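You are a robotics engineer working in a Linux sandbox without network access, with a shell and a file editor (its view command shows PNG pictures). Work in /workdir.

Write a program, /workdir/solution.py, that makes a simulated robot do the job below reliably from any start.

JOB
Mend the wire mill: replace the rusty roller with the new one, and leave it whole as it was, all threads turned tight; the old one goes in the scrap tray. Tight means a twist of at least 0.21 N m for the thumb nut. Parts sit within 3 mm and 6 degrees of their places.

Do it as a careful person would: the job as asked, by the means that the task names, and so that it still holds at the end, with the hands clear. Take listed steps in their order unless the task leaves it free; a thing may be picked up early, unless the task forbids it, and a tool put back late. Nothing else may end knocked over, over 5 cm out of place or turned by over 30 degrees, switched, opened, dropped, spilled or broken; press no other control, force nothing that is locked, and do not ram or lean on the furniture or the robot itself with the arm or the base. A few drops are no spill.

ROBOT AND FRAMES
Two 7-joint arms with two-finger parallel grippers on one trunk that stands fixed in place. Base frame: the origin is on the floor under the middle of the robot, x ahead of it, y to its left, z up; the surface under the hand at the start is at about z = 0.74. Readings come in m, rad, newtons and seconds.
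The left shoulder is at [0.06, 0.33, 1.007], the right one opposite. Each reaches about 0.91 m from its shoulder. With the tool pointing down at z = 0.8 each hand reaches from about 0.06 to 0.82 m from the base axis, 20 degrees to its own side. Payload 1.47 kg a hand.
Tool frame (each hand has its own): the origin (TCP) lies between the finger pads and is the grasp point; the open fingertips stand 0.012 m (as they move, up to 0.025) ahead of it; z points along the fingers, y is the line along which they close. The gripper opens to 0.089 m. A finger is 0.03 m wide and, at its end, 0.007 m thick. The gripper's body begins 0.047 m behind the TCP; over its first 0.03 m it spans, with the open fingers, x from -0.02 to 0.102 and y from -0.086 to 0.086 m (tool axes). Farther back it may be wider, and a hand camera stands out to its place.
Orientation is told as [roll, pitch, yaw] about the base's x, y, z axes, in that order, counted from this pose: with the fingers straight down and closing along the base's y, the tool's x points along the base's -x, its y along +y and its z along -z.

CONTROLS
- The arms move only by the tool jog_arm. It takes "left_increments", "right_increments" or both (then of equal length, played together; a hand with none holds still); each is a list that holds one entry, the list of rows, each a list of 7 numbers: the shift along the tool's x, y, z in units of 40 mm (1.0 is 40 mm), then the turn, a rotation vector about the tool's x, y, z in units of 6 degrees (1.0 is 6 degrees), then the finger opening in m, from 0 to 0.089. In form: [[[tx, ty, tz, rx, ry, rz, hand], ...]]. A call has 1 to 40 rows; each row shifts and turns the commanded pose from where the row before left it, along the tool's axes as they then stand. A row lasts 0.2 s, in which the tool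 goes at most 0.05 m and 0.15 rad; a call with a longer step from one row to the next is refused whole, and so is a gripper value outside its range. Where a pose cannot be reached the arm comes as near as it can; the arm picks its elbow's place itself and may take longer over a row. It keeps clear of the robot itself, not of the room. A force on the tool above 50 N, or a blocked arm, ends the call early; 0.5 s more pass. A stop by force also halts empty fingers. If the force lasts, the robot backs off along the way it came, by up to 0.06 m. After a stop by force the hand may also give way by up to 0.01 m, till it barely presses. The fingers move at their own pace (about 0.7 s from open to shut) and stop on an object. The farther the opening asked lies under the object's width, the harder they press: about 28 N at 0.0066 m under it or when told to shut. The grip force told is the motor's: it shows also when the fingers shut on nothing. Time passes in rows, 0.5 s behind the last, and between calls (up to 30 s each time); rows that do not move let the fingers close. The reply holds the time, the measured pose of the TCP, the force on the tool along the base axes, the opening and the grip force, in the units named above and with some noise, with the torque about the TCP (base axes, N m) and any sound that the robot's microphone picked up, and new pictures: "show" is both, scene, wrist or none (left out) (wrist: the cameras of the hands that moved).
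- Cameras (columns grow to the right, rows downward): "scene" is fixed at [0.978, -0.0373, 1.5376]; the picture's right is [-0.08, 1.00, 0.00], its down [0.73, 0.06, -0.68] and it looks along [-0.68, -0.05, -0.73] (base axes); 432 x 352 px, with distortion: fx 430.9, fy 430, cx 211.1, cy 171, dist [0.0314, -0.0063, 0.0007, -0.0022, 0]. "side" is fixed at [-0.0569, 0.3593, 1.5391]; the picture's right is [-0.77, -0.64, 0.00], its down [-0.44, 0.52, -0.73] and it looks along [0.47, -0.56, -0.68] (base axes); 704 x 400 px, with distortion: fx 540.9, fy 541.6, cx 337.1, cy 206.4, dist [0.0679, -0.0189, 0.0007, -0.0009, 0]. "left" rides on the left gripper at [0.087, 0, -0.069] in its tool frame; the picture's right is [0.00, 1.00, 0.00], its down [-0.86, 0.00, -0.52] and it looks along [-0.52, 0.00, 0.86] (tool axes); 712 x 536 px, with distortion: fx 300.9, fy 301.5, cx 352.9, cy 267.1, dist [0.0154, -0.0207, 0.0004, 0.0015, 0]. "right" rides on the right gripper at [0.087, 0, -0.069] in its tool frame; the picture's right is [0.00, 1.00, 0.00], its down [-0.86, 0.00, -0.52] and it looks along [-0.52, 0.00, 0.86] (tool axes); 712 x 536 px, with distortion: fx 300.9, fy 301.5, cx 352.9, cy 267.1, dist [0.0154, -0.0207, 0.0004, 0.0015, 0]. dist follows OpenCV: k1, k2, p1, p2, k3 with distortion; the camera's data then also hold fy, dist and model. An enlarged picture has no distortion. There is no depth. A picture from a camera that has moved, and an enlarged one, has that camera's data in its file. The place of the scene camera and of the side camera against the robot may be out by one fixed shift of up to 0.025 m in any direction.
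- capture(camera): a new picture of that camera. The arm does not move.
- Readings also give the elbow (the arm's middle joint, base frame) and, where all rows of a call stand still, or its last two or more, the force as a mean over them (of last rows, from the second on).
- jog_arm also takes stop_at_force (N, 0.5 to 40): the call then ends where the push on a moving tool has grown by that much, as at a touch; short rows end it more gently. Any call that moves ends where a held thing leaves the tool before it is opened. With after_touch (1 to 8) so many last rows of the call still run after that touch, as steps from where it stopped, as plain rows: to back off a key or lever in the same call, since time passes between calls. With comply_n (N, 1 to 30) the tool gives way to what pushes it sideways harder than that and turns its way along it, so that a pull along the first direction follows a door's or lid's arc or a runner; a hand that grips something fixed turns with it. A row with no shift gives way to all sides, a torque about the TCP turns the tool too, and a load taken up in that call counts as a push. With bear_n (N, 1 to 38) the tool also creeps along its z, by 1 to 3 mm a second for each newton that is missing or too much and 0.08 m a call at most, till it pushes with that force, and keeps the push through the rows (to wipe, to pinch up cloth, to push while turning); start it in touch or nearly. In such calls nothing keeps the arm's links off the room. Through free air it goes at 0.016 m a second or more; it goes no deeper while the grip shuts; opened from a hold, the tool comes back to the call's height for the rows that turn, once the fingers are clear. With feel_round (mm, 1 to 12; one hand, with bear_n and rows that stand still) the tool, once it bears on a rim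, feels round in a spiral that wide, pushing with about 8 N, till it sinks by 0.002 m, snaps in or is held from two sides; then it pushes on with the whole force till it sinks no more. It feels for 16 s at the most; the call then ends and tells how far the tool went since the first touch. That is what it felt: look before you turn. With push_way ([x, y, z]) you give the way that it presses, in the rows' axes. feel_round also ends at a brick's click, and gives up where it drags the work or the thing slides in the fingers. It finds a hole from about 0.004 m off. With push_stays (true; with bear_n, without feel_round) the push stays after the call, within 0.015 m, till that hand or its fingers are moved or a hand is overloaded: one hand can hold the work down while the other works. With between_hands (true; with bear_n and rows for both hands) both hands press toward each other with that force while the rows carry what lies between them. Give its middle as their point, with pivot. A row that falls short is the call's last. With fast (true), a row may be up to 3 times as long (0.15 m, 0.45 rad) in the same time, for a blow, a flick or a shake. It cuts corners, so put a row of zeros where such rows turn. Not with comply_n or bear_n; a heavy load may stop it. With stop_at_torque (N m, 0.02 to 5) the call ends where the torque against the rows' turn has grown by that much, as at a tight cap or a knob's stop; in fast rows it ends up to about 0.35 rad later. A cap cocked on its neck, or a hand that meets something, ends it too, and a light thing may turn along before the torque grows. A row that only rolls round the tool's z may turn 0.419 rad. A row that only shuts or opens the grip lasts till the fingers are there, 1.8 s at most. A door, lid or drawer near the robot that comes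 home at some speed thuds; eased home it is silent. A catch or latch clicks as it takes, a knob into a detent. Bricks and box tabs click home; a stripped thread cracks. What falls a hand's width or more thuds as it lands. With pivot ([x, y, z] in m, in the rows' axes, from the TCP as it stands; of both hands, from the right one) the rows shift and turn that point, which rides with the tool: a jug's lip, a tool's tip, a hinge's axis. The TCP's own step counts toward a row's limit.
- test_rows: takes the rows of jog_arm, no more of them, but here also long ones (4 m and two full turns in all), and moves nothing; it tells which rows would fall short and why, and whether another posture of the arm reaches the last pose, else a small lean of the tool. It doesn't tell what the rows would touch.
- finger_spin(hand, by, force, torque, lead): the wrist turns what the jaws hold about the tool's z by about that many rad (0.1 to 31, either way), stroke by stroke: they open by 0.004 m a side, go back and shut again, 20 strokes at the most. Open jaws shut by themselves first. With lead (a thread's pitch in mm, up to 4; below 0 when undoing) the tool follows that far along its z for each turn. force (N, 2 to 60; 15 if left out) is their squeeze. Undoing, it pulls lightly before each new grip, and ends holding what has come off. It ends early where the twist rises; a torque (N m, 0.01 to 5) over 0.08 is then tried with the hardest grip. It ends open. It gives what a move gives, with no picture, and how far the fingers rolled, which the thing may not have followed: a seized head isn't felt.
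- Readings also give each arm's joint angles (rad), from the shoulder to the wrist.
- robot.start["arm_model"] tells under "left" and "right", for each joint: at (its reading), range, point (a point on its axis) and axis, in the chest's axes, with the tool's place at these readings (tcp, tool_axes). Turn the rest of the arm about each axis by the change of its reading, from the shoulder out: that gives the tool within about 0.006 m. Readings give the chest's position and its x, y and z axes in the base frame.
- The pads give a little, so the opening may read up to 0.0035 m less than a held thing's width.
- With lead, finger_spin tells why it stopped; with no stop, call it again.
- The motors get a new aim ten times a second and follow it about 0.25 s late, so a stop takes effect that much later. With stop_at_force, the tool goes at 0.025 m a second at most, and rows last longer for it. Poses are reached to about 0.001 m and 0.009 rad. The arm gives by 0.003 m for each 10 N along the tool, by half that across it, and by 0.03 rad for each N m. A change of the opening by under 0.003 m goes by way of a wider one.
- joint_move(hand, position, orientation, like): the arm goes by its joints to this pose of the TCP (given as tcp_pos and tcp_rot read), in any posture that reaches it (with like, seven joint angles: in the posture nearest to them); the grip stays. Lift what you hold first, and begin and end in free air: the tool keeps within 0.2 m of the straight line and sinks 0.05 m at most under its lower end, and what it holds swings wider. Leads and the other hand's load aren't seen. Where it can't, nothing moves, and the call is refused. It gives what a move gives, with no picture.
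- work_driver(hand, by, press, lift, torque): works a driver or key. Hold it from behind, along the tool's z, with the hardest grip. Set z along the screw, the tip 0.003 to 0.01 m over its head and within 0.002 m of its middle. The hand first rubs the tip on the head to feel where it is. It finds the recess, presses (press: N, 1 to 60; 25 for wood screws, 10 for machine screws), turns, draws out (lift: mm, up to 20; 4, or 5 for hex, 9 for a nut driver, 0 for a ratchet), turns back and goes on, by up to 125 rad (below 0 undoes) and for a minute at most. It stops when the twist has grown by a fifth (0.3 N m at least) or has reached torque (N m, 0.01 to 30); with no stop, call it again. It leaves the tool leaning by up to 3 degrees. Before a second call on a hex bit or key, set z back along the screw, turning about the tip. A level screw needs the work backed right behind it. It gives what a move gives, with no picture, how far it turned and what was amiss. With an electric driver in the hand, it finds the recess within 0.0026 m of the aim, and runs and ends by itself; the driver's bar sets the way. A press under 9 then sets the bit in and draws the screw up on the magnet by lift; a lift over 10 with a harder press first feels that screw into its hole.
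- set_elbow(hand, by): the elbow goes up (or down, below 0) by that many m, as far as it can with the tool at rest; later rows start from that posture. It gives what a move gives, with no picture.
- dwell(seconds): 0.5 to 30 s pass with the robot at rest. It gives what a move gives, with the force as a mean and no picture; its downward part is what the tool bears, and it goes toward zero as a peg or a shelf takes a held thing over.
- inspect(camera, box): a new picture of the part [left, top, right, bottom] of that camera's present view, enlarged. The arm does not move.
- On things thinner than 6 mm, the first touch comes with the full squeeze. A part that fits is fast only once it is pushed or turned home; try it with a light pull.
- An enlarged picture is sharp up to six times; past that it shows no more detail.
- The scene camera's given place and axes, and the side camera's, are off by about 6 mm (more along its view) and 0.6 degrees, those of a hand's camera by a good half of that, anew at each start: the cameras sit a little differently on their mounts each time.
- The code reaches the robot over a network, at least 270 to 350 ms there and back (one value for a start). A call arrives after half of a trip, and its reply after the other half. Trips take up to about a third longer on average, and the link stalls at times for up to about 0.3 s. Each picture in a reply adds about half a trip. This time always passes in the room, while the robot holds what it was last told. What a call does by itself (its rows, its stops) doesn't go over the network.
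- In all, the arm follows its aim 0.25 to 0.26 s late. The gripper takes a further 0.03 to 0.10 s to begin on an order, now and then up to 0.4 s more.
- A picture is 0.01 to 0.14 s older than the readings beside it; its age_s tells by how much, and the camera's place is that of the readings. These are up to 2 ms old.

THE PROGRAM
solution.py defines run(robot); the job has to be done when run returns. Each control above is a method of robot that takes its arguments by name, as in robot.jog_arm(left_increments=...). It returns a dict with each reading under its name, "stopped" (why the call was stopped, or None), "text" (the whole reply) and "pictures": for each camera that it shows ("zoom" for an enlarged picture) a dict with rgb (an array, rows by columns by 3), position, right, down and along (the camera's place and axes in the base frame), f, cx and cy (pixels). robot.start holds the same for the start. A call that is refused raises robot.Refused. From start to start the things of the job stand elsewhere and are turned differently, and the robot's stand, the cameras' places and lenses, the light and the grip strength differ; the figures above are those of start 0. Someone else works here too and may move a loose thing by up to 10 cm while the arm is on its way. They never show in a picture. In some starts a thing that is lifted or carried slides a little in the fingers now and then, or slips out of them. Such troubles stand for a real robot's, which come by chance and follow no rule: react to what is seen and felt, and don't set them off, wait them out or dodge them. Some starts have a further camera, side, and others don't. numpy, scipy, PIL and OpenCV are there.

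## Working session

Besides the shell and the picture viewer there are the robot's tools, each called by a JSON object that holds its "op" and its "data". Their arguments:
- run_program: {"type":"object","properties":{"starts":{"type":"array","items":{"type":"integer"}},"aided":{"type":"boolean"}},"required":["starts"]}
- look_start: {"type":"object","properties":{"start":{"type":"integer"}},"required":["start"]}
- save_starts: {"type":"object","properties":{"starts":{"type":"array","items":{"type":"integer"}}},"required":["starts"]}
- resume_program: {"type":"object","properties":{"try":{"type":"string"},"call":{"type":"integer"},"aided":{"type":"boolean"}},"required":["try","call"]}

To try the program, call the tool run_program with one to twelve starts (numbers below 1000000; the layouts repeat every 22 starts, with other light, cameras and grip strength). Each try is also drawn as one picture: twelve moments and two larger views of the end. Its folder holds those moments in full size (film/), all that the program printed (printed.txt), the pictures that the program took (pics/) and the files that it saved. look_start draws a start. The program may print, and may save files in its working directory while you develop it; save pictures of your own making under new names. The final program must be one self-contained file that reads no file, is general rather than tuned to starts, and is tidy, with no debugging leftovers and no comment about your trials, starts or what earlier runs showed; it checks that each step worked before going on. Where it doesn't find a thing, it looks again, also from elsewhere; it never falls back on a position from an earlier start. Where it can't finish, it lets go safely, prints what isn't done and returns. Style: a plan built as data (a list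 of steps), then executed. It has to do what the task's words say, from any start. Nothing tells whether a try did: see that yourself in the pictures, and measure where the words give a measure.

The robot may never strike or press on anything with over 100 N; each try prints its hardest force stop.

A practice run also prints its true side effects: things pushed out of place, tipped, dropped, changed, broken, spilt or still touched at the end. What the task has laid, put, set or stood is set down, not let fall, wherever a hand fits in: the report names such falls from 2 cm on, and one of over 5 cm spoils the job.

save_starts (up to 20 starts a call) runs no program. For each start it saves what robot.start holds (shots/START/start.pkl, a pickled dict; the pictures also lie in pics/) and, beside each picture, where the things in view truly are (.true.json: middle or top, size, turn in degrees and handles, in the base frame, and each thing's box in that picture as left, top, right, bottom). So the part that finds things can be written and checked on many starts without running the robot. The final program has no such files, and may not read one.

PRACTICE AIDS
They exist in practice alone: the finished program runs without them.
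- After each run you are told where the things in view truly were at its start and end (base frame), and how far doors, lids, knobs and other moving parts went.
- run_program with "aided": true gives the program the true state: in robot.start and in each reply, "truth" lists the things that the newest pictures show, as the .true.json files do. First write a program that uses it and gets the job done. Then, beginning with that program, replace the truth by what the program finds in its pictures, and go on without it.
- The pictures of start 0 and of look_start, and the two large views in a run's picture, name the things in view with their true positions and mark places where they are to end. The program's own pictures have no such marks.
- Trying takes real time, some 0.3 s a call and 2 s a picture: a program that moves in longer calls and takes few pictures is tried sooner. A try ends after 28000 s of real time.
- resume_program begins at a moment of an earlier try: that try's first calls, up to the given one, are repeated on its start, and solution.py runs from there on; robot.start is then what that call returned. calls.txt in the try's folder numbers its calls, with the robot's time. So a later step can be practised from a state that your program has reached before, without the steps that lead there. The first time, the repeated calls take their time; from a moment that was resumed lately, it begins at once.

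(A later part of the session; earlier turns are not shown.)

View /workdir/v/a.png

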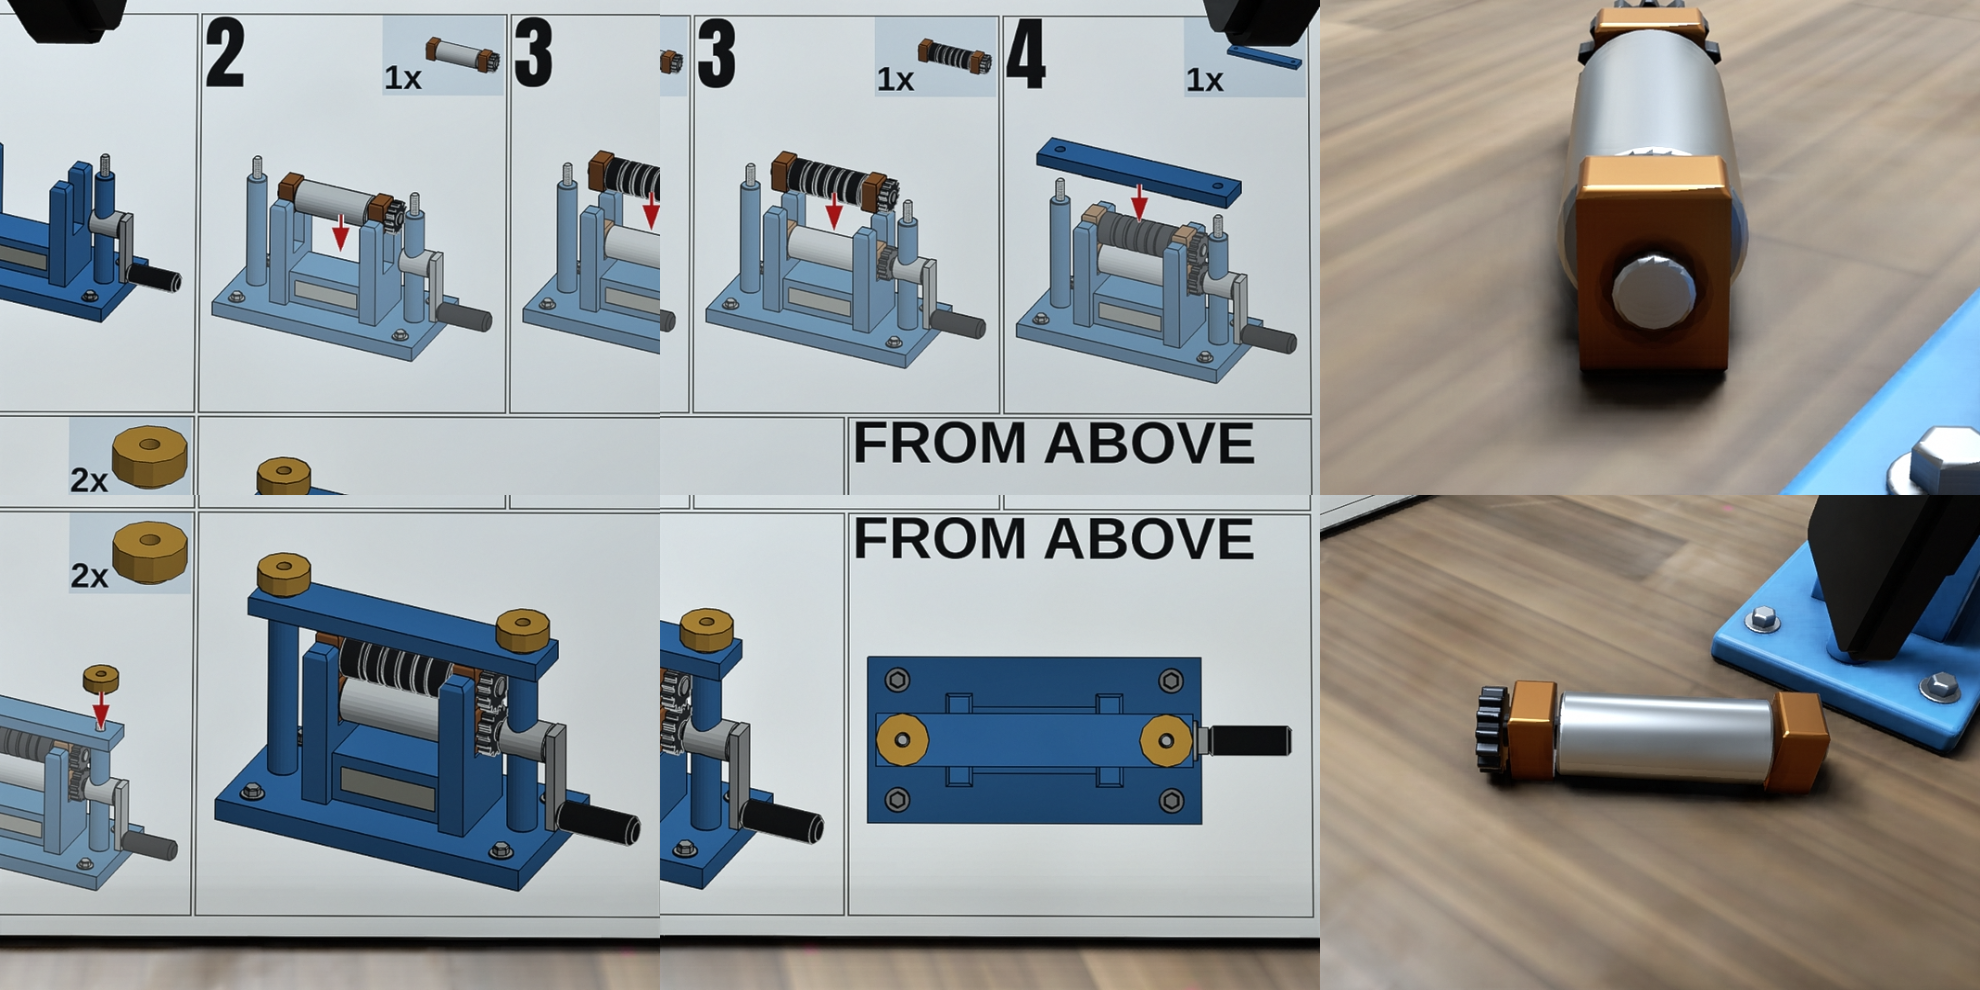

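```bash
cd /workdir && cat > lib0.py <<'E'
import numpy as np, cv2, pickle
from scipy.spatial.transform import Rotation as Rot
R0=np.diag([-1.,1.,-1.])
def rot_of(rpy): return Rot.from_euler('xyz',rpy).as_matrix()@R0
def ori(yaw,pitch=0,roll=0):
    return Rot.from_euler('xyz',[roll,pitch,yaw],degrees=True).as_matrix()@R0
STD=('t:','left_','right_','chest')
def extra(o): return ' | '.join(l for l in o['text'].split('\n') if not l.startswith(STD) and 'joints allow' not in l)
class Arm:
    def __init__(s,robot,hand,st):
        s.r=robot; s.h=hand; s.sync(st); s.g=min(.089,st[hand+'_gripper_width'])
    def rows(s,p,R,g,step=.04,ang=.12,n=None):
        p=np.array(p,float)
        rv=Rot.from_matrix(s.R.T@R).as_rotvec()
        n=n or int(max(1,np.ceil(np.linalg.norm(p-s.p)/step),np.ceil(np.linalg.norm(rv)/ang)))
        out=[]; Rc=s.R.copy(); d=(p-s.p)/n
        for i in range(n):
            out.append(list(Rc.T@d/.04)+list(np.degrees(rv/n)/6)+[g])
            Rc=Rc@Rot.from_rotvec(rv/n).as_matrix()
        return [[float(x) for x in r] for r in out]
    def go(s,p=None,R=None,g=None,step=.04,still=0,n=None,**kw):
        p=s.p if p is None else np.array(p,float); R=s.R if R is None else R; g=s.g if g is None else g
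        rows=s.rows(p,R,g,step,n=n)+[[0,0,0,0,0,0,g]]*still
        for i in range(0,len(rows),40):
            o=s.r.jog_arm(**{s.h+'_increments':[rows[i:i+40]]},**kw)
        s.g=g
        s.show(o,p,R)
        return o
    def fine(s,p,R,k=2,**kw):
        s.go(p,R)
        for i in range(k-1): o=s.go(p,R,**kw)
        return o
    def up(s,dz,**kw): return s.go(s.p+[0,0,dz],**kw)
    def grip(s,g,**kw):
        o=s.r.jog_arm(**{s.h+'_increments':[[[0,0,0,0,0,0,g]]*3]},**kw); s.g=g; s.show(o); return o
    def sync(s,o):
        s.p=np.array(o[s.h+'_tcp_pos']); s.R=rot_of(o[s.h+'_tcp_rot']); s.o=o
    def spin(s,**kw):
        o=s.r.finger_spin(hand=s.h,**kw); print('spin',kw); s.show(o); return o
    def show(s,o,p=None,R=None):
        h=s.h; s.sync(o)
        e='' if p is None else 'err %s %s'%(np.round((s.p-p)*1e3,1),np.round(np.degrees(Rot.from_matrix(s.R@R.T).as_rotvec()),1))
        print('t',o['t'],h[0],o[h+'_tcp_pos'],np.round(np.degrees(o[h+'_tcp_rot']),1),e,'F',o[h+'_contact_force'],'T',o[h+'_ft_torque'],'w',o[h+'_gripper_width'],o[h+'_grasp_force'],'q',np.round(o[h+'_joint angles'],2)[[3,6]],o['stopped'] or '',extra(o))
def proj(pic,P):
    d=np.atleast_2d(P)-pic['position']
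    z=d@pic['along']; return np.c_[pic['cx']+pic['f']*(d@pic['right'])/z,pic['cy']+pic['f']*(d@pic['down'])/z]
def zoom(robot,cam,pic,P,half):
    u,v=proj(pic,P)[0]
    return robot.inspect(camera=cam,box=[int(max(0,u-half)),int(max(0,v-half*.75)),int(min(711,u+half)),int(min(535,v+half*.75))])
def truth(o,*names):
    for t in o.get('truth',[]):
        if any(n in t['name'] for n in names): print('   truth',t['name'],t.get('centre'),t['yaw'],t.get('tilt'),t.get('foot_top_z'))
E
cat > e1.py <<'E'
def run(robot):
    st=robot.start
    L=Arm(robot,'left',st); Rr=Arm(robot,'right',st)
    Rr.go([.35,-.40,1.1])
    N=np.array([.47,.109,0])
    L.go(N+[0,0,1.0],ori(90),.045)
    L.fine(N+[0,0,.94],ori(170),4)
    L.fine(N+[0,0,.905],ori(170),3,show='wrist')
    o=L.grip(.025,show='wrist'); truth(o,'nut')
    o=L.grip(.04)
    for k in range(6):
        o=L.spin(by=-6.28,lead=-1.25)
        o=robot.capture(camera='left'); truth(o,'nut')
        if o['left_grasp_force']>3: break
    o=L.up(.03,show='wrist'); truth(o,'nut')
E
cat lib0.py e1.py > solution.py
```

```text
(no output)
```

{"op": "run_program", "data": {"starts": [9], "aided": true}}

```text
start 9: the program crashed; ended at 55 s after 13 calls; force stops 0; side effects: none; picture: runs/005_start9/film.png
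truly, at the start (base frame, m): new roller middle [0.508, 0.198, 0.755], turned 32.0 degrees; grooved roller middle [0.47, 0.025, 0.846], turned -90.0 degrees; mill bridge middle [0.47, 0.03, 0.869], turned -90.0 degrees; thumb nut middle [0.47, 0.109, 0.885], turned -90.0 degrees; thumb nut middle [0.47, -0.049, 0.885], turned -90.0 degrees; rusty roller middle [0.47, 0.025, 0.815], turned -90.0 degrees; scrap top [0.335, -0.195, 0.744], turned -90.0 degrees; scrap tray middle [0.335, -0.195, 0.752], turned -90.0 degrees
truly, at the end (base frame, m): new roller middle [0.508, 0.198, 0.755], turned 32.0 degrees; grooved roller middle [0.47, 0.025, 0.846], turned -90.0 degrees; mill bridge middle [0.47, 0.03, 0.869], turned -90.0 degrees; thumb nut middle [0.47, 0.109, 0.886], turned -90.0 degrees; thumb nut middle [0.47, -0.049, 0.885], turned -90.0 degrees; rusty roller middle [0.47, 0.025, 0.815], turned -90.0 degrees; scrap top [0.335, -0.195, 0.744], turned -90.0 degrees; wire mill leaflet middle [0.804, 0.056, 0.873], turned -103.0 degrees; scrap tray middle [0.335, -0.195, 0.752], turned -90.0 degrees
, 0.5] T [-0.03, 0.0, 0.0] w 0.0888 0.0 q [ 2.18 -2.89]  
t 5.8 l [0.4709, 0.1088, 1.0001] [ 0.1  0.2 90.3] err [ 0.9 -0.2  0.1] [-0.2  0.1  0.3] F [0.3, -0.8, 0.1] T [-0.04, -0.01, 0.01] w 0.0453 0.1 q [ 1.98 -1.06]  
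t 8.9 l [0.4688, 0.1097, 0.94] [ -0.3   0.  170. ] err [-1.2  0.7  0. ] [ 0.3 -0.  -0. ] F [0.4, -0.4, -0.5] T [-0.01, 0.0, 0.0] w 0.0453 0.0 q [2.11 0.32]  
t 10.1 l [0.4702, 0.109, 0.9402] [1.000e-01 2.000e-01 1.698e+02] err [0.2 0.  0.2] [-0.1 -0.2 -0.2] F [0.6, 0.6, 0.5] T [0.04, -0.01, 0.0] w 0.0453 0.1 q [2.11 0.31]  
t 11.1 l [0.4702, 0.1091, 0.9402] [1.000e-01 3.000e-01 1.698e+02] err [0.2 0.1 0.2] [-0.1 -0.3 -0.2] F [0.1, 0.4, 0.4] T [-0.04, -0.04, -0.02] w 0.0453 0.1 q [2.11 0.31]  
t 12.1 l [0.4695, 0.1084, 0.9396] [-1.000e-01 -4.000e-01  1.703e+02] err [-0.5 -0.6 -0.4] [0.2 0.4 0.3] F [-0.3, 0.3, 0.0] T [-0.01, -0.05, 0.03] w 0.0453 0.0 q [2.1  0.32]  
t 13.2 l [0.4699, 0.1102, 0.9041] [ 0.000e+00 -1.000e-01  1.699e+02] err [-0.1  1.2 -0.9] [ 0.   0.1 -0.1] F [0.8, 0.6, -0.1] T [0.0, 0.01, 0.0] w 0.0453 0.1 q [2.16 0.29]  
t 14.2 l [0.47, 0.1088, 0.9057] [  0.    0.  169.9] err [ 0.  -0.2  0.7] [ 0.   0.  -0.1] F [1.4, -0.1, 0.6] T [0.01, 0.01, 0.0] w 0.0453 0.1 q [2.16 0.29]  
t 15.4 l [0.4704, 0.108, 0.9054] [  0.    0.  169.9] err [ 0.4 -1.   0.4] [ 0.   0.  -0.1] F [0.8, 0.2, 0.3] T [-0.03, 0.0, 0.01] w 0.0453 0.1 q [2.15 0.3 ]  
t 17.2 l [0.4705, 0.1085, 0.9045] [-1.000e-01  0.000e+00  1.699e+02]  F [0.0, 0.8, 0.0] T [0.01, -0.01, -0.01] w 0.0315 16.8 q [2.15 0.3 ]  
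   truth thumb nut [0.47, 0.109, 0.885] -90.0 0 [0.877, 0.894]
   truth thumb nut [0.47, -0.049, 0.885] -90.0 0 [0.877, 0.894]
t 19.0 l [0.4704, 0.1085, 0.9045] [-1.000e-01  0.000e+00  1.699e+02]  F [-0.2, -0.5, 0.6] T [-0.01, 0.01, 0.01] w 0.0402 0.1 q [2.15 0.3 ]  
spin {'by': -6.28, 'lead': -1.25}
t 54.8 l [0.4704, 0.1087, 0.9058] [ -0.3   0.2 169.9]  F [0.2, -0.4, 0.0] T [-0.02, -0.02, 0.03] w 0.0477 0.0 q [2.16 0.32]  fingers rolled: -6.283 | strokes: 4
   truth thumb nut [0.47, 0.109, 0.886] -90.0 0 [0.878, 0.895]
   truth thumb nut [0.47, -0.049, 0.885] -90.0 0 [0.877, 0.894]
Traceback (most recent call last):
  File "solution.py", line 66, in run
    if o['left_grasp_force']>3: break
       ~^^^^^^^^^^^^^^^^^^^^
KeyError: 'left_grasp_force'
```

```bash
cd /workdir && cat $(ls -d runs/* | tail -1)/printed.txt
```

```text
t 2.1 r [0.3473, -0.4006, 1.0983] [0.2 0.  0. ] err [-2.7 -0.6 -1.7] [ 0.2 -0.   0.1] F [0.4, 0.8, 0.5] T [-0.03, 0.0, 0.0] w 0.0888 0.0 q [ 2.18 -2.89]  
t 5.8 l [0.4709, 0.1088, 1.0001] [ 0.1  0.2 90.3] err [ 0.9 -0.2  0.1] [-0.2  0.1  0.3] F [0.3, -0.8, 0.1] T [-0.04, -0.01, 0.01] w 0.0453 0.1 q [ 1.98 -1.06]  
t 8.9 l [0.4688, 0.1097, 0.94] [ -0.3   0.  170. ] err [-1.2  0.7  0. ] [ 0.3 -0.  -0. ] F [0.4, -0.4, -0.5] T [-0.01, 0.0, 0.0] w 0.0453 0.0 q [2.11 0.32]  
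t 10.1 l [0.4702, 0.109, 0.9402] [1.000e-01 2.000e-01 1.698e+02] err [0.2 0.  0.2] [-0.1 -0.2 -0.2] F [0.6, 0.6, 0.5] T [0.04, -0.01, 0.0] w 0.0453 0.1 q [2.11 0.31]  
t 11.1 l [0.4702, 0.1091, 0.9402] [1.000e-01 3.000e-01 1.698e+02] err [0.2 0.1 0.2] [-0.1 -0.3 -0.2] F [0.1, 0.4, 0.4] T [-0.04, -0.04, -0.02] w 0.0453 0.1 q [2.11 0.31]  
t 12.1 l [0.4695, 0.1084, 0.9396] [-1.000e-01 -4.000e-01  1.703e+02] err [-0.5 -0.6 -0.4] [0.2 0.4 0.3] F [-0.3, 0.3, 0.0] T [-0.01, -0.05, 0.03] w 0.0453 0.0 q [2.1  0.32]  
t 13.2 l [0.4699, 0.1102, 0.9041] [ 0.000e+00 -1.000e-01  1.699e+02] err [-0.1  1.2 -0.9] [ 0.   0.1 -0.1] F [0.8, 0.6, -0.1] T [0.0, 0.01, 0.0] w 0.0453 0.1 q [2.16 0.29]  
t 14.2 l [0.47, 0.1088, 0.9057] [  0.    0.  169.9] err [ 0.  -0.2  0.7] [ 0.   0.  -0.1] F [1.4, -0.1, 0.6] T [0.01, 0.01, 0.0] w 0.0453 0.1 q [2.16 0.29]  
t 15.4 l [0.4704, 0.108, 0.9054] [  0.    0.  169.9] err [ 0.4 -1.   0.4] [ 0.   0.  -0.1] F [0.8, 0.2, 0.3] T [-0.03, 0.0, 0.01] w 0.0453 0.1 q [2.15 0.3 ]  
t 17.2 l [0.4705, 0.1085, 0.9045] [-1.000e-01  0.000e+00  1.699e+02]  F [0.0, 0.8, 0.0] T [0.01, -0.01, -0.01] w 0.0315 16.8 q [2.15 0.3 ]  
   truth thumb nut [0.47, 0.109, 0.885] -90.0 0 [0.877, 0.894]
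   truth thumb nut [0.47, -0.049, 0.885] -90.0 0 [0.877, 0.894]
t 19.0 l [0.4704, 0.1085, 0.9045] [-1.000e-01  0.000e+00  1.699e+02]  F [-0.2, -0.5, 0.6] T [-0.01, 0.01, 0.01] w 0.0402 0.1 q [2.15 0.3 ]  
spin {'by': -6.28, 'lead': -1.25}
t 54.8 l [0.4704, 0.1087, 0.9058] [ -0.3   0.2 169.9]  F [0.2, -0.4, 0.0] T [-0.02, -0.02, 0.03] w 0.0477 0.0 q [2.16 0.32]  fingers rolled: -6.283 | strokes: 4
   truth thumb nut [0.47, 0.109, 0.886] -90.0 0 [0.878, 0.895]
   truth thumb nut [0.47, -0.049, 0.885] -90.0 0 [0.877, 0.894]
Traceback (most recent call last):
  File "solution.py", line 66, in run
    if o['left_grasp_force']>3: break
       ~^^^^^^^^^^^^^^^^^^^^
KeyError: 'left_grasp_force'
```

```bash
cd /workdir && sed -i 's/^R0=np.diag/np.set_printoptions(suppress=True)\nR0=np.diag/' lib0.py && cat > e1.py <<'E'
def run(robot):
    st=robot.start
    L=Arm(robot,'left',st); Rr=Arm(robot,'right',st)
    Rr.go([.35,-.40,1.1])
    N=np.array([.47,.109,0])
    L.go(N+[0,0,1.0],ori(90),.045)
    L.fine(N+[0,0,.94],ori(170),2)
    L.fine(N+[0,0,.905],ori(170),2,show='wrist')
    for k in range(6):
        o=L.spin(by=-12.6,lead=-1.25)
        truth(robot.capture(camera='left'),'nut')
        if o['left_grasp_force']>3: break
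    print(o)
    o=L.up(.03,show='wrist'); truth(o,'nut')
    zoom(robot,'left',o['pictures']['left'],L.p-[0,0,.03],110)
E
cat lib0.py e1.py > solution.py
```

```text
(no output)
```

{"op": "run_program", "data": {"starts": [9], "aided": true}}

```text
start 9: the program ran to its end; ended at 362 s after 20 calls; force stops 0; side effects: none; picture: runs/006_start9/film.png
truly, at the start (base frame, m): new roller middle [0.508, 0.198, 0.755], turned 32.0 degrees; grooved roller middle [0.47, 0.025, 0.846], turned -90.0 degrees; mill bridge middle [0.47, 0.03, 0.869], turned -90.0 degrees; thumb nut middle [0.47, 0.109, 0.885], turned -90.0 degrees; thumb nut middle [0.47, -0.049, 0.885], turned -90.0 degrees; rusty roller middle [0.47, 0.025, 0.815], turned -90.0 degrees; scrap top [0.335, -0.195, 0.744], turned -90.0 degrees; scrap tray middle [0.335, -0.195, 0.752], turned -90.0 degrees
truly, at the end (base frame, m): new roller middle [0.508, 0.198, 0.755], turned 32.0 degrees; grooved roller middle [0.47, 0.025, 0.846], turned -90.0 degrees; mill bridge middle [0.47, 0.03, 0.869], turned -90.0 degrees; thumb nut middle [0.47, 0.109, 0.893], turned 56.0 degrees; thumb nut middle [0.47, -0.049, 0.885], turned -90.0 degrees; rusty roller middle [0.47, 0.025, 0.815], turned -90.0 degrees; scrap top [0.335, -0.195, 0.744], turned -90.0 degrees; wire mill leaflet middle [0.804, 0.056, 0.873], turned -103.0 degrees; scrap tray middle [0.335, -0.195, 0.752], turned -90.0 degrees
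stopped: it turns too hard, or the strokes slip, at about 0.67 N m', 't': 359.5, 'left_tcp_pos': [0.47, 0.1089, 0.9185], 'left_tcp_rot': [0.002, -0.002, 2.738], 'left_contact_force': [-0.2, 0.3, 0.5], 'left_mean force': [0.03, -0.04, -0.02], 'left_ft_torque': [-0.02, 0.0, 0.03], 'left_gripper_width': 0.0477, 'left_grasp_force': 0.0, 'left_joint angles': [0.257, 0.044, 0.239, 2.136, -0.01, 0.965, 0.099], 'left_elbow': [0.1191, 0.3011, 1.2972], 'right_tcp_pos': [0.3486, -0.3994, 1.0986], 'right_tcp_rot': [0.0, 0.0, -0.002], 'right_contact_force': [0.3, 0.5, 0.0], 'right_mean force': [0.02, 0.21, 0.22], 'right_ft_torque': [-0.02, -0.01, 0.02], 'right_gripper_width': 0.0888, 'right_grasp_force': 0.1, 'right_joint angles': [0.733, -0.81, -0.59, 2.178, -0.417, 1.67, -2.883], 'right_elbow': [-0.055, -0.474, 1.2404], 'chest position': [0.0, 0.0, 1.0071], 'chest axes': [[1.0, 0.0, 0.0], [0.0, 1.0, 0.0], [0.0, 0.0, 1.0]], 'fingers rolled': -3.613, 'strokes': 6, 'truth': [{'name': 'new roller', 'centre': [0.508, 0.198, 0.755], 'size': [0.121, 0.03, 0.03], 'yaw': 32.0, 'tilt': 0, 'foot_top_z': [0.74, 0.77]}, {'name': 'grooved roller', 'centre': [0.47, 0.025, 0.846], 'size': [0.121, 0.03, 0.03], 'yaw': -90.0, 'tilt': 0, 'foot_top_z': [0.83, 0.861]}, {'name': 'mill bridge', 'centre': [0.47, 0.03, 0.869], 'size': [0.19, 0.032, 0.016], 'yaw': -90.0, 'tilt': 0, 'foot_top_z': [0.861, 0.877]}, {'name': 'thumb nut', 'centre': [0.47, 0.109, 0.893], 'size': [0.032, 0.032, 0.017], 'yaw': 56.0, 'tilt': 0, 'foot_top_z': [0.884, 0.901]}, {'name': 'thumb nut', 'centre': [0.47, -0.049, 0.885], 'size': [0.032, 0.032, 0.017], 'yaw': -90.0, 'tilt': 0, 'foot_top_z': [0.877, 0.894]}, {'name': 'rusty roller', 'centre': [0.47, 0.025, 0.815], 'size': [0.121, 0.03, 0.03], 'yaw': -90.0, 'tilt': 0, 'foot_top_z':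 [0.8, 0.83]}, {'name': 'scrap', 'top': [0.335, -0.195, 0.744], 'size': [0.164, 0.089], 'yaw': -90.0}, {'name': 'wire mill leaflet', 'centre': [0.804, 0.056, 0.873], 'size': [0.42, 0.193, 0.265], 'yaw': -103.0, 'tilt': 0, 'foot_top_z': [0.74, 1.005]}, {'name': 'scrap tray', 'centre': [0.335, -0.195, 0.752], 'size': [0.17, 0.095, 0.024], 'yaw': -90.0, 'tilt': 0, 'foot_top_z': [0.74, 0.764]}], 'pictures': {}}
t 361.0 l [0.4704, 0.1092, 0.9489] [  0.   -0.1 156.9] err [0.4 0.3 0.4] [ 0.1 -0.  -0. ] F [-0.6, 0.3, 0.7] T [0.0, 0.02, -0.05] w 0.0446 0.0 q [2.08 0.09]  
   truth thumb nut [0.47, 0.109, 0.893] 56.0 0 [0.884, 0.901]
   truth thumb nut [0.47, -0.049, 0.885] -90.0 0 [0.877, 0.894]
```

```bash
cd /workdir && cut -c1-400 $(ls -d runs/* | tail -1)/printed.txt | tail -n +7
```

```text
spin {'by': -12.6, 'lead': -1.25}
t 75.9 l [0.4701, 0.109, 0.9061] [  0.1   0.2 170.9]  F [0.7, 0.7, -0.1] T [-0.03, 0.01, 0.04] w 0.0471 0.0 q [2.16 0.34]  fingers rolled: -12.601 | strokes: 6
   truth thumb nut [0.47, 0.109, 0.888] -87.0 0 [0.879, 0.896]
   truth thumb nut [0.47, -0.049, 0.885] -90.0 0 [0.877, 0.894]
spin {'by': -12.6, 'lead': -1.25}
t 139.8 l [0.4697, 0.109, 0.9082] [  0.5   0.4 172.3]  F [-0.1, 0.2, 0.0] T [-0.01, 0.03, 0.01] w 0.0469 0.1 q [2.16 0.36]  fingers rolled: -12.601 | strokes: 6
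   truth thumb nut [0.47, 0.109, 0.89] -83.0 0 [0.882, 0.899]
   truth thumb nut [0.47, -0.049, 0.885] -90.0 0 [0.877, 0.894]
spin {'by': -12.6, 'lead': -1.25}
t 204.2 l [0.4694, 0.1088, 0.9106] [  0.6   0.5 174.2]  F [0.9, 1.0, 0.0] T [-0.01, 0.01, 0.03] w 0.0456 0.1 q [2.16 0.39]  fingers rolled: -12.601 | strokes: 6
   truth thumb nut [0.47, 0.109, 0.893] -74.0 0 [0.884, 0.901]
   truth thumb nut [0.47, -0.049, 0.885] -90.0 0 [0.877, 0.894]
spin {'by': -12.6, 'lead': -1.25}
t 240.6 l [0.4695, 0.1095, 0.9125] [  0.2   0.7 141.6]  F [0.6, -0.5, 0.3] T [0.05, -0.01, -0.01] w 0.0449 0.0 q [ 2.16 -0.18] it turns too hard, or the strokes slip, at about 0.63 N m fingers rolled: -2.321 | strokes: 5 | stopped: it turns too hard, or the strokes slip, at about 0.63 N m
   truth thumb nut [0.47, 0.109, 0.893] 55.0 0 [0.884, 0.901]
   truth thumb nut [0.47, -0.049, 0.885] -90.0 0 [0.877, 0.894]
spin {'by': -12.6, 'lead': -1.25}
t 311.9 l [0.4704, 0.1087, 0.9172] [ -0.1   0.3 142.7]  F [-1.0, -0.6, 0.1] T [-0.03, 0.0, -0.01] w 0.0479 0.1 q [ 2.14 -0.14]  fingers rolled: -12.601 | strokes: 7
   truth thumb nut [0.47, 0.109, 0.893] 58.0 0 [0.884, 0.901]
   truth thumb nut [0.47, -0.049, 0.885] -90.0 0 [0.877, 0.894]
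spin {'by': -12.6, 'lead': -1.25}
t 359.5 l [0.47, 0.1089, 0.9185] [  0.1  -0.1 156.9]  F [-0.2, 0.3, 0.5] T [-0.02, 0.0, 0.03] w 0.0477 0.0 q [2.14 0.1 ] it turns too hard, or the strokes slip, at about 0.67 N m fingers rolled: -3.613 | strokes: 6 | stopped: it turns too hard, or the strokes slip, at about 0.67 N m
   truth thumb nut [0.47, 0.109, 0.893] 56.0 0 [0.884, 0.901]
   truth thumb nut [0.47, -0.049, 0.885] -90.0 0 [0.877, 0.894]
{'stopped': 'it turns too hard, or the strokes slip, at about 0.67 N m', 'text': 't: 359.5\nleft_tcp_pos: [0.47, 0.1089, 0.9185]\nleft_tcp_rot: [0.002, -0.002, 2.738]\nleft_contact_force: [-0.2, 0.3, 0.5]\nleft_mean force: [0.03, -0.04, -0.02]\nleft_ft_torque: [-0.02, 0.0, 0.03]\nleft_gripper_width: 0.0477\nleft_grasp_force: 0.0\nleft_joint angles: [0.257, 0.044, 0.239, 2.136, -0.01, 0.965, 0.099]
t 361.0 l [0.4704, 0.1092, 0.9489] [  0.   -0.1 156.9] err [0.4 0.3 0.4] [ 0.1 -0.  -0. ] F [-0.6, 0.3, 0.7] T [0.0, 0.02, -0.05] w 0.0446 0.0 q [2.08 0.09]  
   truth thumb nut [0.47, 0.109, 0.893] 56.0 0 [0.884, 0.901]
   truth thumb nut [0.47, -0.049, 0.885] -90.0 0 [0.877, 0.894]
```

```bash
cd /workdir && cat >> lib0.py <<'E'
def roll(A,ang,g,dz=0,rate=.41,pre=(),post=(),**kw):
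    n=int(np.ceil(abs(ang)/rate))
    rows=[[0,0,0,0,0,0,x] for x in pre]+[[0,0,dz/n/.04,0,0,float(np.degrees(ang/n)/6),g]]*n+[[0,0,0,0,0,0,x] for x in post]
    o=A.r.jog_arm(**{A.h+'_increments':[rows]},**kw); A.g=rows[-1][-1]; A.show(o); return o
E
cat > e1.py <<'E'
def run(robot):
    st=robot.start
    L=Arm(robot,'left',st); Rr=Arm(robot,'right',st)
    Rr.go([.35,-.40,1.1])
    N=np.array([.47,.109,0])
    L.go(N+[0,0,1.0],ori(0),.045)
    L.go(N+[0,0,.905],ori(0))
    for k in range(7):
        o=roll(L,-5.4,.027,dz=-.00107,pre=[.027],stop_at_torque=.35,show='wrist'); truth(o,'nut')
        o=roll(L,o['left_joint angles'][6]+2.7,.042,pre=[.042])
E
cat lib0.py e1.py > solution.py
```

```text
(no output)
```

{"op": "run_program", "data": {"starts": [9], "aided": true}}

```text
start 9: the program ran to its end; ended at 66 s after 17 calls; force stops 0; side effects: none; picture: runs/007_start9/film.png
truly, at the start (base frame, m): new roller middle [0.508, 0.198, 0.755], turned 32.0 degrees; grooved roller middle [0.47, 0.025, 0.846], turned -90.0 degrees; mill bridge middle [0.47, 0.03, 0.869], turned -90.0 degrees; thumb nut middle [0.47, 0.109, 0.885], turned -90.0 degrees; thumb nut middle [0.47, -0.049, 0.885], turned -90.0 degrees; rusty roller middle [0.47, 0.025, 0.815], turned -90.0 degrees; scrap top [0.335, -0.195, 0.744], turned -90.0 degrees; scrap tray middle [0.335, -0.195, 0.752], turned -90.0 degrees
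truly, at the end (base frame, m): new roller middle [0.508, 0.198, 0.755], turned 32.0 degrees; grooved roller middle [0.47, 0.025, 0.846], turned -90.0 degrees; mill bridge middle [0.47, 0.03, 0.869], turned -90.0 degrees; thumb nut middle [0.47, 0.109, 0.893], turned -70.0 degrees; thumb nut middle [0.47, -0.049, 0.885], turned -90.0 degrees; rusty roller middle [0.47, 0.025, 0.815], turned -90.0 degrees; scrap top [0.335, -0.195, 0.744], turned -90.0 degrees; wire mill leaflet middle [0.804, 0.056, 0.873], turned -103.0 degrees; scrap tray middle [0.335, -0.195, 0.752], turned -90.0 degrees
   truth thumb nut [0.47, 0.109, 0.886] -144.0 0 [0.878, 0.895]
   truth thumb nut [0.47, -0.049, 0.885] -90.0 0 [0.877, 0.894]
t 14.0 l [0.4702, 0.1107, 0.9094] [-0.2  0.2  4.5]  F [-1.2, 0.5, -0.8] T [-0.02, 0.04, 0.0] w 0.0423 0.0 q [ 2.15 -2.62]  
t 18.1 l [0.4698, 0.1091, 0.9111] [  0.   -0.4 -45.9]  F [0.2, -5.1, -0.8] T [-0.21, 0.05, -0.02] w 0.0295 8.5 q [2.15 2.71]  
   truth thumb nut [0.47, 0.109, 0.887] 156.0 0 [0.879, 0.896]
   truth thumb nut [0.47, -0.049, 0.885] -90.0 0 [0.877, 0.894]
t 22.7 l [0.4709, 0.111, 0.9109] [0.  0.  3.7]  F [-0.1, 0.5, 0.3] T [0.02, 0.0, 0.02] w 0.0422 0.1 q [ 2.15 -2.64]  
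t 26.7 l [0.47, 0.109, 0.9125] [ -0.3   0.1 -46.7]  F [-2.6, -3.4, 0.6] T [-0.03, 0.03, -0.01] w 0.0296 5.8 q [2.14 2.69]  
   truth thumb nut [0.47, 0.109, 0.888] 110.0 0 [0.88, 0.897]
   truth thumb nut [0.47, -0.049, 0.885] -90.0 0 [0.877, 0.894]
t 30.9 l [0.47, 0.1112, 0.9124] [-0.1  0.1  4.2]  F [0.1, 0.1, -0.2] T [-0.02, 0.01, 0.03] w 0.0424 0.1 q [ 2.15 -2.62]  
t 34.9 l [0.4695, 0.1096, 0.9141] [ -0.1   0.2 -46.1]  F [-3.2, -3.8, 1.4] T [-0.09, 0.06, -0.05] w 0.0295 8.6 q [2.14 2.72]  
   truth thumb nut [0.47, 0.109, 0.889] 66.0 0 [0.881, 0.898]
   truth thumb nut [0.47, -0.049, 0.885] -90.0 0 [0.877, 0.894]
t 39.5 l [0.47, 0.1119, 0.9141] [-0.2 -0.2  2.8]  F [-0.8, 0.4, 0.3] T [-0.02, -0.02, 0.03] w 0.0425 0.0 q [ 2.15 -2.64]  
t 43.6 l [0.4703, 0.1086, 0.9154] [  0.   -0.3 -47.7]  F [0.2, -3.8, -0.3] T [-0.03, -0.04, -0.03] w 0.0295 6.4 q [2.15 2.7 ]  
   truth thumb nut [0.47, 0.109, 0.891] 19.0 0 [0.882, 0.899]
   truth thumb nut [0.47, -0.049, 0.885] -90.0 0 [0.877, 0.894]
t 48.2 l [0.4714, 0.1112, 0.9162] [-0.1  0.2  2.5]  F [0.6, 0.1, 0.3] T [-0.01, 0.02, 0.03] w 0.0425 0.0 q [ 2.14 -2.66]  
t 52.2 l [0.4701, 0.1089, 0.9171] [ -0.3  -0.2 -47.8]  F [-1.5, -5.3, -1.0] T [-0.17, 0.01, 0.0] w 0.0297 6.6 q [2.14 2.7 ]  
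   truth thumb nut [0.47, 0.109, 0.892] -26.0 0 [0.883, 0.9]
   truth thumb nut [0.47, -0.049, 0.885] -90.0 0 [0.877, 0.894]
t 56.8 l [0.4704, 0.1106, 0.9167] [-0.2  0.   2.5]  F [-0.2, 0.0, 0.5] T [-0.01, 0.02, 0.02] w 0.0424 0.0 q [ 2.14 -2.65]  
t 60.9 l [0.4706, 0.1089, 0.9185] [ -0.3  -0.1 -47.5]  F [0.5, -6.0, -0.4] T [-0.17, -0.01, 0.02] w 0.0297 6.8 q [2.14 2.72]  
   truth thumb nut [0.47, 0.109, 0.893] -70.0 0 [0.884, 0.902]
   truth thumb nut [0.47, -0.049, 0.885] -90.0 0 [0.877, 0.894]
t 65.5 l [0.4711, 0.1108, 0.918] [-0.1  0.   1.4]  F [0.4, 0.6, 0.6] T [-0.02, 0.0, -0.01] w 0.0425 0.0 q [ 2.14 -2.67]
```

```bash
cd /workdir && cut -c1-300 $(ls -d runs/* | tail -1)/printed.txt | grep -v "0.049, 0.885"
```

```text
t 2.2 r [0.3475, -0.4007, 1.0978] [0.2 0.  0. ] err [-2.5 -0.7 -2.2] [ 0.2 -0.   0.1] F [0.5, 0.6, 0.2] T [-0.01, 0.01, 0.0] w 0.0888 0.0 q [ 2.18 -2.89]  
t 4.2 l [0.4691, 0.1071, 0.9969] [0. 0. 0.] err [-0.9 -1.9 -3.1] [0. 0. 0.] F [-0.3, 0.0, 0.2] T [0.03, -0.05, 0.0] w 0.0449 0.0 q [ 1.99 -2.62]  
t 5.6 l [0.4725, 0.1091, 0.906] [-0.1  0.   0.1] err [2.5 0.1 1. ] [-0.1 -0.   0.1] F [-0.3, -0.4, -0.5] T [0.03, 0.02, 0.03] w 0.0449 0.1 q [ 2.15 -2.7 ]  
t 9.6 l [0.4708, 0.1077, 0.9084] [  0.2  -0.2 -50.5]  F [2.6, -5.1, -5.8] T [-0.14, -0.12, -0.05] w 0.0322 14.2 q [2.15 2.62]  
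   truth thumb nut [0.47, 0.109, 0.886] -144.0 0 [0.878, 0.895]
t 14.0 l [0.4702, 0.1107, 0.9094] [-0.2  0.2  4.5]  F [-1.2, 0.5, -0.8] T [-0.02, 0.04, 0.0] w 0.0423 0.0 q [ 2.15 -2.62]  
t 18.1 l [0.4698, 0.1091, 0.9111] [  0.   -0.4 -45.9]  F [0.2, -5.1, -0.8] T [-0.21, 0.05, -0.02] w 0.0295 8.5 q [2.15 2.71]  
   truth thumb nut [0.47, 0.109, 0.887] 156.0 0 [0.879, 0.896]
t 22.7 l [0.4709, 0.111, 0.9109] [0.  0.  3.7]  F [-0.1, 0.5, 0.3] T [0.02, 0.0, 0.02] w 0.0422 0.1 q [ 2.15 -2.64]  
t 26.7 l [0.47, 0.109, 0.9125] [ -0.3   0.1 -46.7]  F [-2.6, -3.4, 0.6] T [-0.03, 0.03, -0.01] w 0.0296 5.8 q [2.14 2.69]  
   truth thumb nut [0.47, 0.109, 0.888] 110.0 0 [0.88, 0.897]
t 30.9 l [0.47, 0.1112, 0.9124] [-0.1  0.1  4.2]  F [0.1, 0.1, -0.2] T [-0.02, 0.01, 0.03] w 0.0424 0.1 q [ 2.15 -2.62]  
t 34.9 l [0.4695, 0.1096, 0.9141] [ -0.1   0.2 -46.1]  F [-3.2, -3.8, 1.4] T [-0.09, 0.06, -0.05] w 0.0295 8.6 q [2.14 2.72]  
   truth thumb nut [0.47, 0.109, 0.889] 66.0 0 [0.881, 0.898]
t 39.5 l [0.47, 0.1119, 0.9141] [-0.2 -0.2  2.8]  F [-0.8, 0.4, 0.3] T [-0.02, -0.02, 0.03] w 0.0425 0.0 q [ 2.15 -2.64]  
t 43.6 l [0.4703, 0.1086, 0.9154] [  0.   -0.3 -47.7]  F [0.2, -3.8, -0.3] T [-0.03, -0.04, -0.03] w 0.0295 6.4 q [2.15 2.7 ]  
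   truth thumb nut [0.47, 0.109, 0.891] 19.0 0 [0.882, 0.899]
t 48.2 l [0.4714, 0.1112, 0.9162] [-0.1  0.2  2.5]  F [0.6, 0.1, 0.3] T [-0.01, 0.02, 0.03] w 0.0425 0.0 q [ 2.14 -2.66]  
t 52.2 l [0.4701, 0.1089, 0.9171] [ -0.3  -0.2 -47.8]  F [-1.5, -5.3, -1.0] T [-0.17, 0.01, 0.0] w 0.0297 6.6 q [2.14 2.7 ]  
   truth thumb nut [0.47, 0.109, 0.892] -26.0 0 [0.883, 0.9]
t 56.8 l [0.4704, 0.1106, 0.9167] [-0.2  0.   2.5]  F [-0.2, 0.0, 0.5] T [-0.01, 0.02, 0.02] w 0.0424 0.0 q [ 2.14 -2.65]  
t 60.9 l [0.4706, 0.1089, 0.9185] [ -0.3  -0.1 -47.5]  F [0.5, -6.0, -0.4] T [-0.17, -0.01, 0.02] w 0.0297 6.8 q [2.14 2.72]  
   truth thumb nut [0.47, 0.109, 0.893] -70.0 0 [0.884, 0.902]
t 65.5 l [0.4711, 0.1108, 0.918] [-0.1  0.   1.4]  F [0.4, 0.6, 0.6] T [-0.02, 0.0, -0.01] w 0.0425 0.0 q [ 2.14 -2.67]  
```

```bash
cd /workdir && cat > e1.py <<'E'
def run(robot):
    st=robot.start
    L=Arm(robot,'left',st)
    L.fine([.47,.109,.913],L.R)
    L.grip(.027)
    o=L.up(.006,stop_at_force=6,still=2,show='wrist'); truth(o,'nut')
    o=L.go([.47,.109,.913])
    for k in range(5):
        o=roll(L,-.8,.027,dz=-.0002,stop_at_torque=.2,post=[.027]*2); truth(robot.capture(camera='left'),'nut')
        if o['stopped']: break
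    o=L.up(.02,stop_at_force=8,still=2,show='wrist'); truth(o,'nut')
    zoom(robot,'left',o['pictures']['left'],L.p-[0,0,.03],110)
E
cat lib0.py e1.py > solution.py
```

```text
(no output)
```

{"op": "resume_program", "data": {"try": "007_start9", "call": 17, "aided": true}}

```text
start 9: the program ran to its end; ended at 78 s after 11 calls; force stops 0; side effects: wm nut is still touched; picture: runs/008_start9/film.png
truly, at the start (base frame, m): new roller middle [0.508, 0.198, 0.755], turned 32.0 degrees; grooved roller middle [0.47, 0.025, 0.846], turned -90.0 degrees; mill bridge middle [0.47, 0.03, 0.869], turned -90.0 degrees; thumb nut middle [0.47, 0.109, 0.885], turned -90.0 degrees; thumb nut middle [0.47, -0.049, 0.885], turned -90.0 degrees; rusty roller middle [0.47, 0.025, 0.815], turned -90.0 degrees; scrap top [0.335, -0.195, 0.744], turned -90.0 degrees; scrap tray middle [0.335, -0.195, 0.752], turned -90.0 degrees
truly, at the end (base frame, m): new roller middle [0.508, 0.198, 0.755], turned 32.0 degrees; grooved roller middle [0.47, 0.025, 0.846], turned -90.0 degrees; mill bridge middle [0.47, 0.03, 0.869], turned -90.0 degrees; thumb nut middle [0.47, 0.109, 0.893], turned -82.0 degrees; thumb nut middle [0.47, -0.049, 0.885], turned -90.0 degrees; rusty roller middle [0.47, 0.025, 0.815], turned -90.0 degrees; scrap top [0.335, -0.195, 0.744], turned -90.0 degrees; wire mill leaflet middle [0.804, 0.056, 0.873], turned -103.0 degrees; scrap tray middle [0.335, -0.195, 0.752], turned -90.0 degrees
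t 66.7 l [0.4698, 0.1091, 0.9119] [0.  0.  1.7] err [-0.2  0.1 -1.1] [0.  0.  0.1] F [-0.3, 0.2, 0.3] T [-0.03, 0.02, -0.01] w 0.0423 0.2 q [ 2.15 -2.63]  
t 67.7 l [0.4701, 0.1092, 0.9133] [0.  0.  1.7] err [0.1 0.2 0.3] [0.  0.  0.1] F [-0.7, -0.9, -0.4] T [-0.01, -0.02, -0.02] w 0.0423 0.1 q [ 2.15 -2.63]  
t 69.3 l [0.4701, 0.1091, 0.9133] [-0.1  0.   1.7]  F [0.9, -0.8, 0.4] T [0.0, -0.01, 0.01] w 0.0304 8.4 q [ 2.15 -2.63]  
t 70.8 l [0.4703, 0.1079, 0.9191] [-0.1  0.   1.7] err [ 0.2 -1.2 -0.2] [0. 0. 0.] F [-0.2, -0.6, -0.6] T [0.02, 0.02, -0.04] w 0.0304 7.7 q [ 2.14 -2.63]  
   truth thumb nut [0.47, 0.108, 0.898] -70.0 0 [0.89, 0.907]
   truth thumb nut [0.47, -0.049, 0.885] -90.0 0 [0.877, 0.894]
t 72.0 l [0.4708, 0.1092, 0.9151] [-0.4 -0.2  1.7] err [0.8 0.2 2.1] [-0.3 -0.2 -0. ] F [1.1, -2.7, 1.5] T [-0.09, 0.0, -0.02] w 0.0295 6.6 q [ 2.15 -2.64]  
t 74.0 l [0.471, 0.1099, 0.9147] [-0.1  0.  47.4]  F [0.5, -2.0, 1.5] T [-0.08, -0.02, 0.06] w 0.0295 8.9 q [ 2.14 -1.83]  
   truth thumb nut [0.47, 0.109, 0.893] -64.0 0 [0.884, 0.901]
   truth thumb nut [0.47, -0.049, 0.885] -90.0 0 [0.877, 0.894]
t 75.7 l [0.4707, 0.1102, 0.9134] [-0.3  0.  58.3]  F [1.5, 0.3, 0.3] T [0.01, 0.03, -0.01] w 0.0313 13.6 q [ 2.15 -1.64] stopped in row 2 (left hand): the torque grew by the amount asked; the commanded pose is now the measured one stopped in row 2 (left hand): the torque grew by the amount asked; the commanded pose is now the measured one
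   truth thumb nut [0.47, 0.109, 0.893] -82.0 0 [0.884, 0.901]
   truth thumb nut [0.47, -0.049, 0.885] -90.0 0 [0.877, 0.894]
t 77.5 l [0.4708, 0.1101, 0.9146] [-0.3  0.  58.3] err [  0.1  -0.1 -18.8] [0. 0. 0.] F [1.0, -0.1, 2.2] T [0.02, 0.01, 0.01] w 0.0313 13.8 q [ 2.15 -1.64] stopped in row 1 (left hand): the force on the tool changed by as much as was asked; the commanded pose now lies on the row's line, as far along as the tool got stopped in row 1 (left hand): the force on the tool changed by as much as was asked; the commanded pose now lies on the row's line, as far along as the tool got
   truth thumb nut [0.47, 0.109, 0.893] -82.0 0 [0.884, 0.901]
   truth thumb nut [0.47, -0.049, 0.885] -90.0 0 [0.877, 0.894]
```

```bash
cd /workdir && cut -c1-300 $(ls -d runs/* | tail -1)/printed.txt | grep -v "0.049, 0.885" | head -8
```

```text
t 66.7 l [0.4698, 0.1091, 0.9119] [0.  0.  1.7] err [-0.2  0.1 -1.1] [0.  0.  0.1] F [-0.3, 0.2, 0.3] T [-0.03, 0.02, -0.01] w 0.0423 0.2 q [ 2.15 -2.63]  
t 67.7 l [0.4701, 0.1092, 0.9133] [0.  0.  1.7] err [0.1 0.2 0.3] [0.  0.  0.1] F [-0.7, -0.9, -0.4] T [-0.01, -0.02, -0.02] w 0.0423 0.1 q [ 2.15 -2.63]  
t 69.3 l [0.4701, 0.1091, 0.9133] [-0.1  0.   1.7]  F [0.9, -0.8, 0.4] T [0.0, -0.01, 0.01] w 0.0304 8.4 q [ 2.15 -2.63]  
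t 70.8 l [0.4703, 0.1079, 0.9191] [-0.1  0.   1.7] err [ 0.2 -1.2 -0.2] [0. 0. 0.] F [-0.2, -0.6, -0.6] T [0.02, 0.02, -0.04] w 0.0304 7.7 q [ 2.14 -2.63]  
   truth thumb nut [0.47, 0.108, 0.898] -70.0 0 [0.89, 0.907]
t 72.0 l [0.4708, 0.1092, 0.9151] [-0.4 -0.2  1.7] err [0.8 0.2 2.1] [-0.3 -0.2 -0. ] F [1.1, -2.7, 1.5] T [-0.09, 0.0, -0.02] w 0.0295 6.6 q [ 2.15 -2.64]  
t 74.0 l [0.471, 0.1099, 0.9147] [-0.1  0.  47.4]  F [0.5, -2.0, 1.5] T [-0.08, -0.02, 0.06] w 0.0295 8.9 q [ 2.14 -1.83]  
   truth thumb nut [0.47, 0.109, 0.893] -64.0 0 [0.884, 0.901]
```

```bash
cd /workdir && python3 - <<'E'
import re
s=open('lib0.py').read()
s=s.replace("o['stopped'] or '',extra(o))","extra(o)[:110])")
s=s.replace("def truth(o,*names):\n    for t in o.get('truth',[]):\n        if any(n in t['name'] for n in names):","def truth(o,*names,near=None):\n    for t in o.get('truth',[]):\n        if any(n in t['name'] for n in names) and (near is None or np.hypot(*(np.array(t['centre'][:2])-near[:2]))<.06):")
open('lib0.py','w').write(s)
E
cat > e1.py <<'E'
def run(robot):
    st=robot.start
    L=Arm(robot,'left',st); Rr=Arm(robot,'right',st)
    def T(): truth(robot.capture(camera='left'),'nut',near=L.p)
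    L.fine([.47,.109,.913],L.R)
    L.grip(.025)
    o=L.up(.05,show='wrist'); truth(o,'nut',near=L.p)
    zoom(robot,'left',o['pictures']['left'],L.p-[0,0,.04],110)
    Rr.go([.30,-.10,1.0],ori(45,-20))
    o=Rr.go([.37,.0,.93],ori(45,-55),show='wrist')
    zoom(robot,'right',o['pictures']['right'],[.47,.109,.91],70)
    Rr.go([.30,-.10,1.0],ori(45,-20))
    Rr.go([.35,-.40,1.1],ori(0))
    roll(L,-5.2,.025)
    L.fine([.47,.109,.925],L.R); T()
    o=L.up(-.02,stop_at_force=3,still=2,step=.002); T()
    for k in range(4):
        o=roll(L,1.2,.025,dz=.0003,stop_at_torque=.2,post=[.025]*2); T()
        if o['stopped']: break
    o=L.up(.005,stop_at_force=5,still=2); T()
    o=roll(L,-5.2,.025,dz=-.001,stop_at_torque=.2,post=[.025]*2); T()
    o=L.up(.005,stop_at_force=5,still=2); T()
E
cat lib0.py e1.py > solution.py
```

```text
(no output)
```

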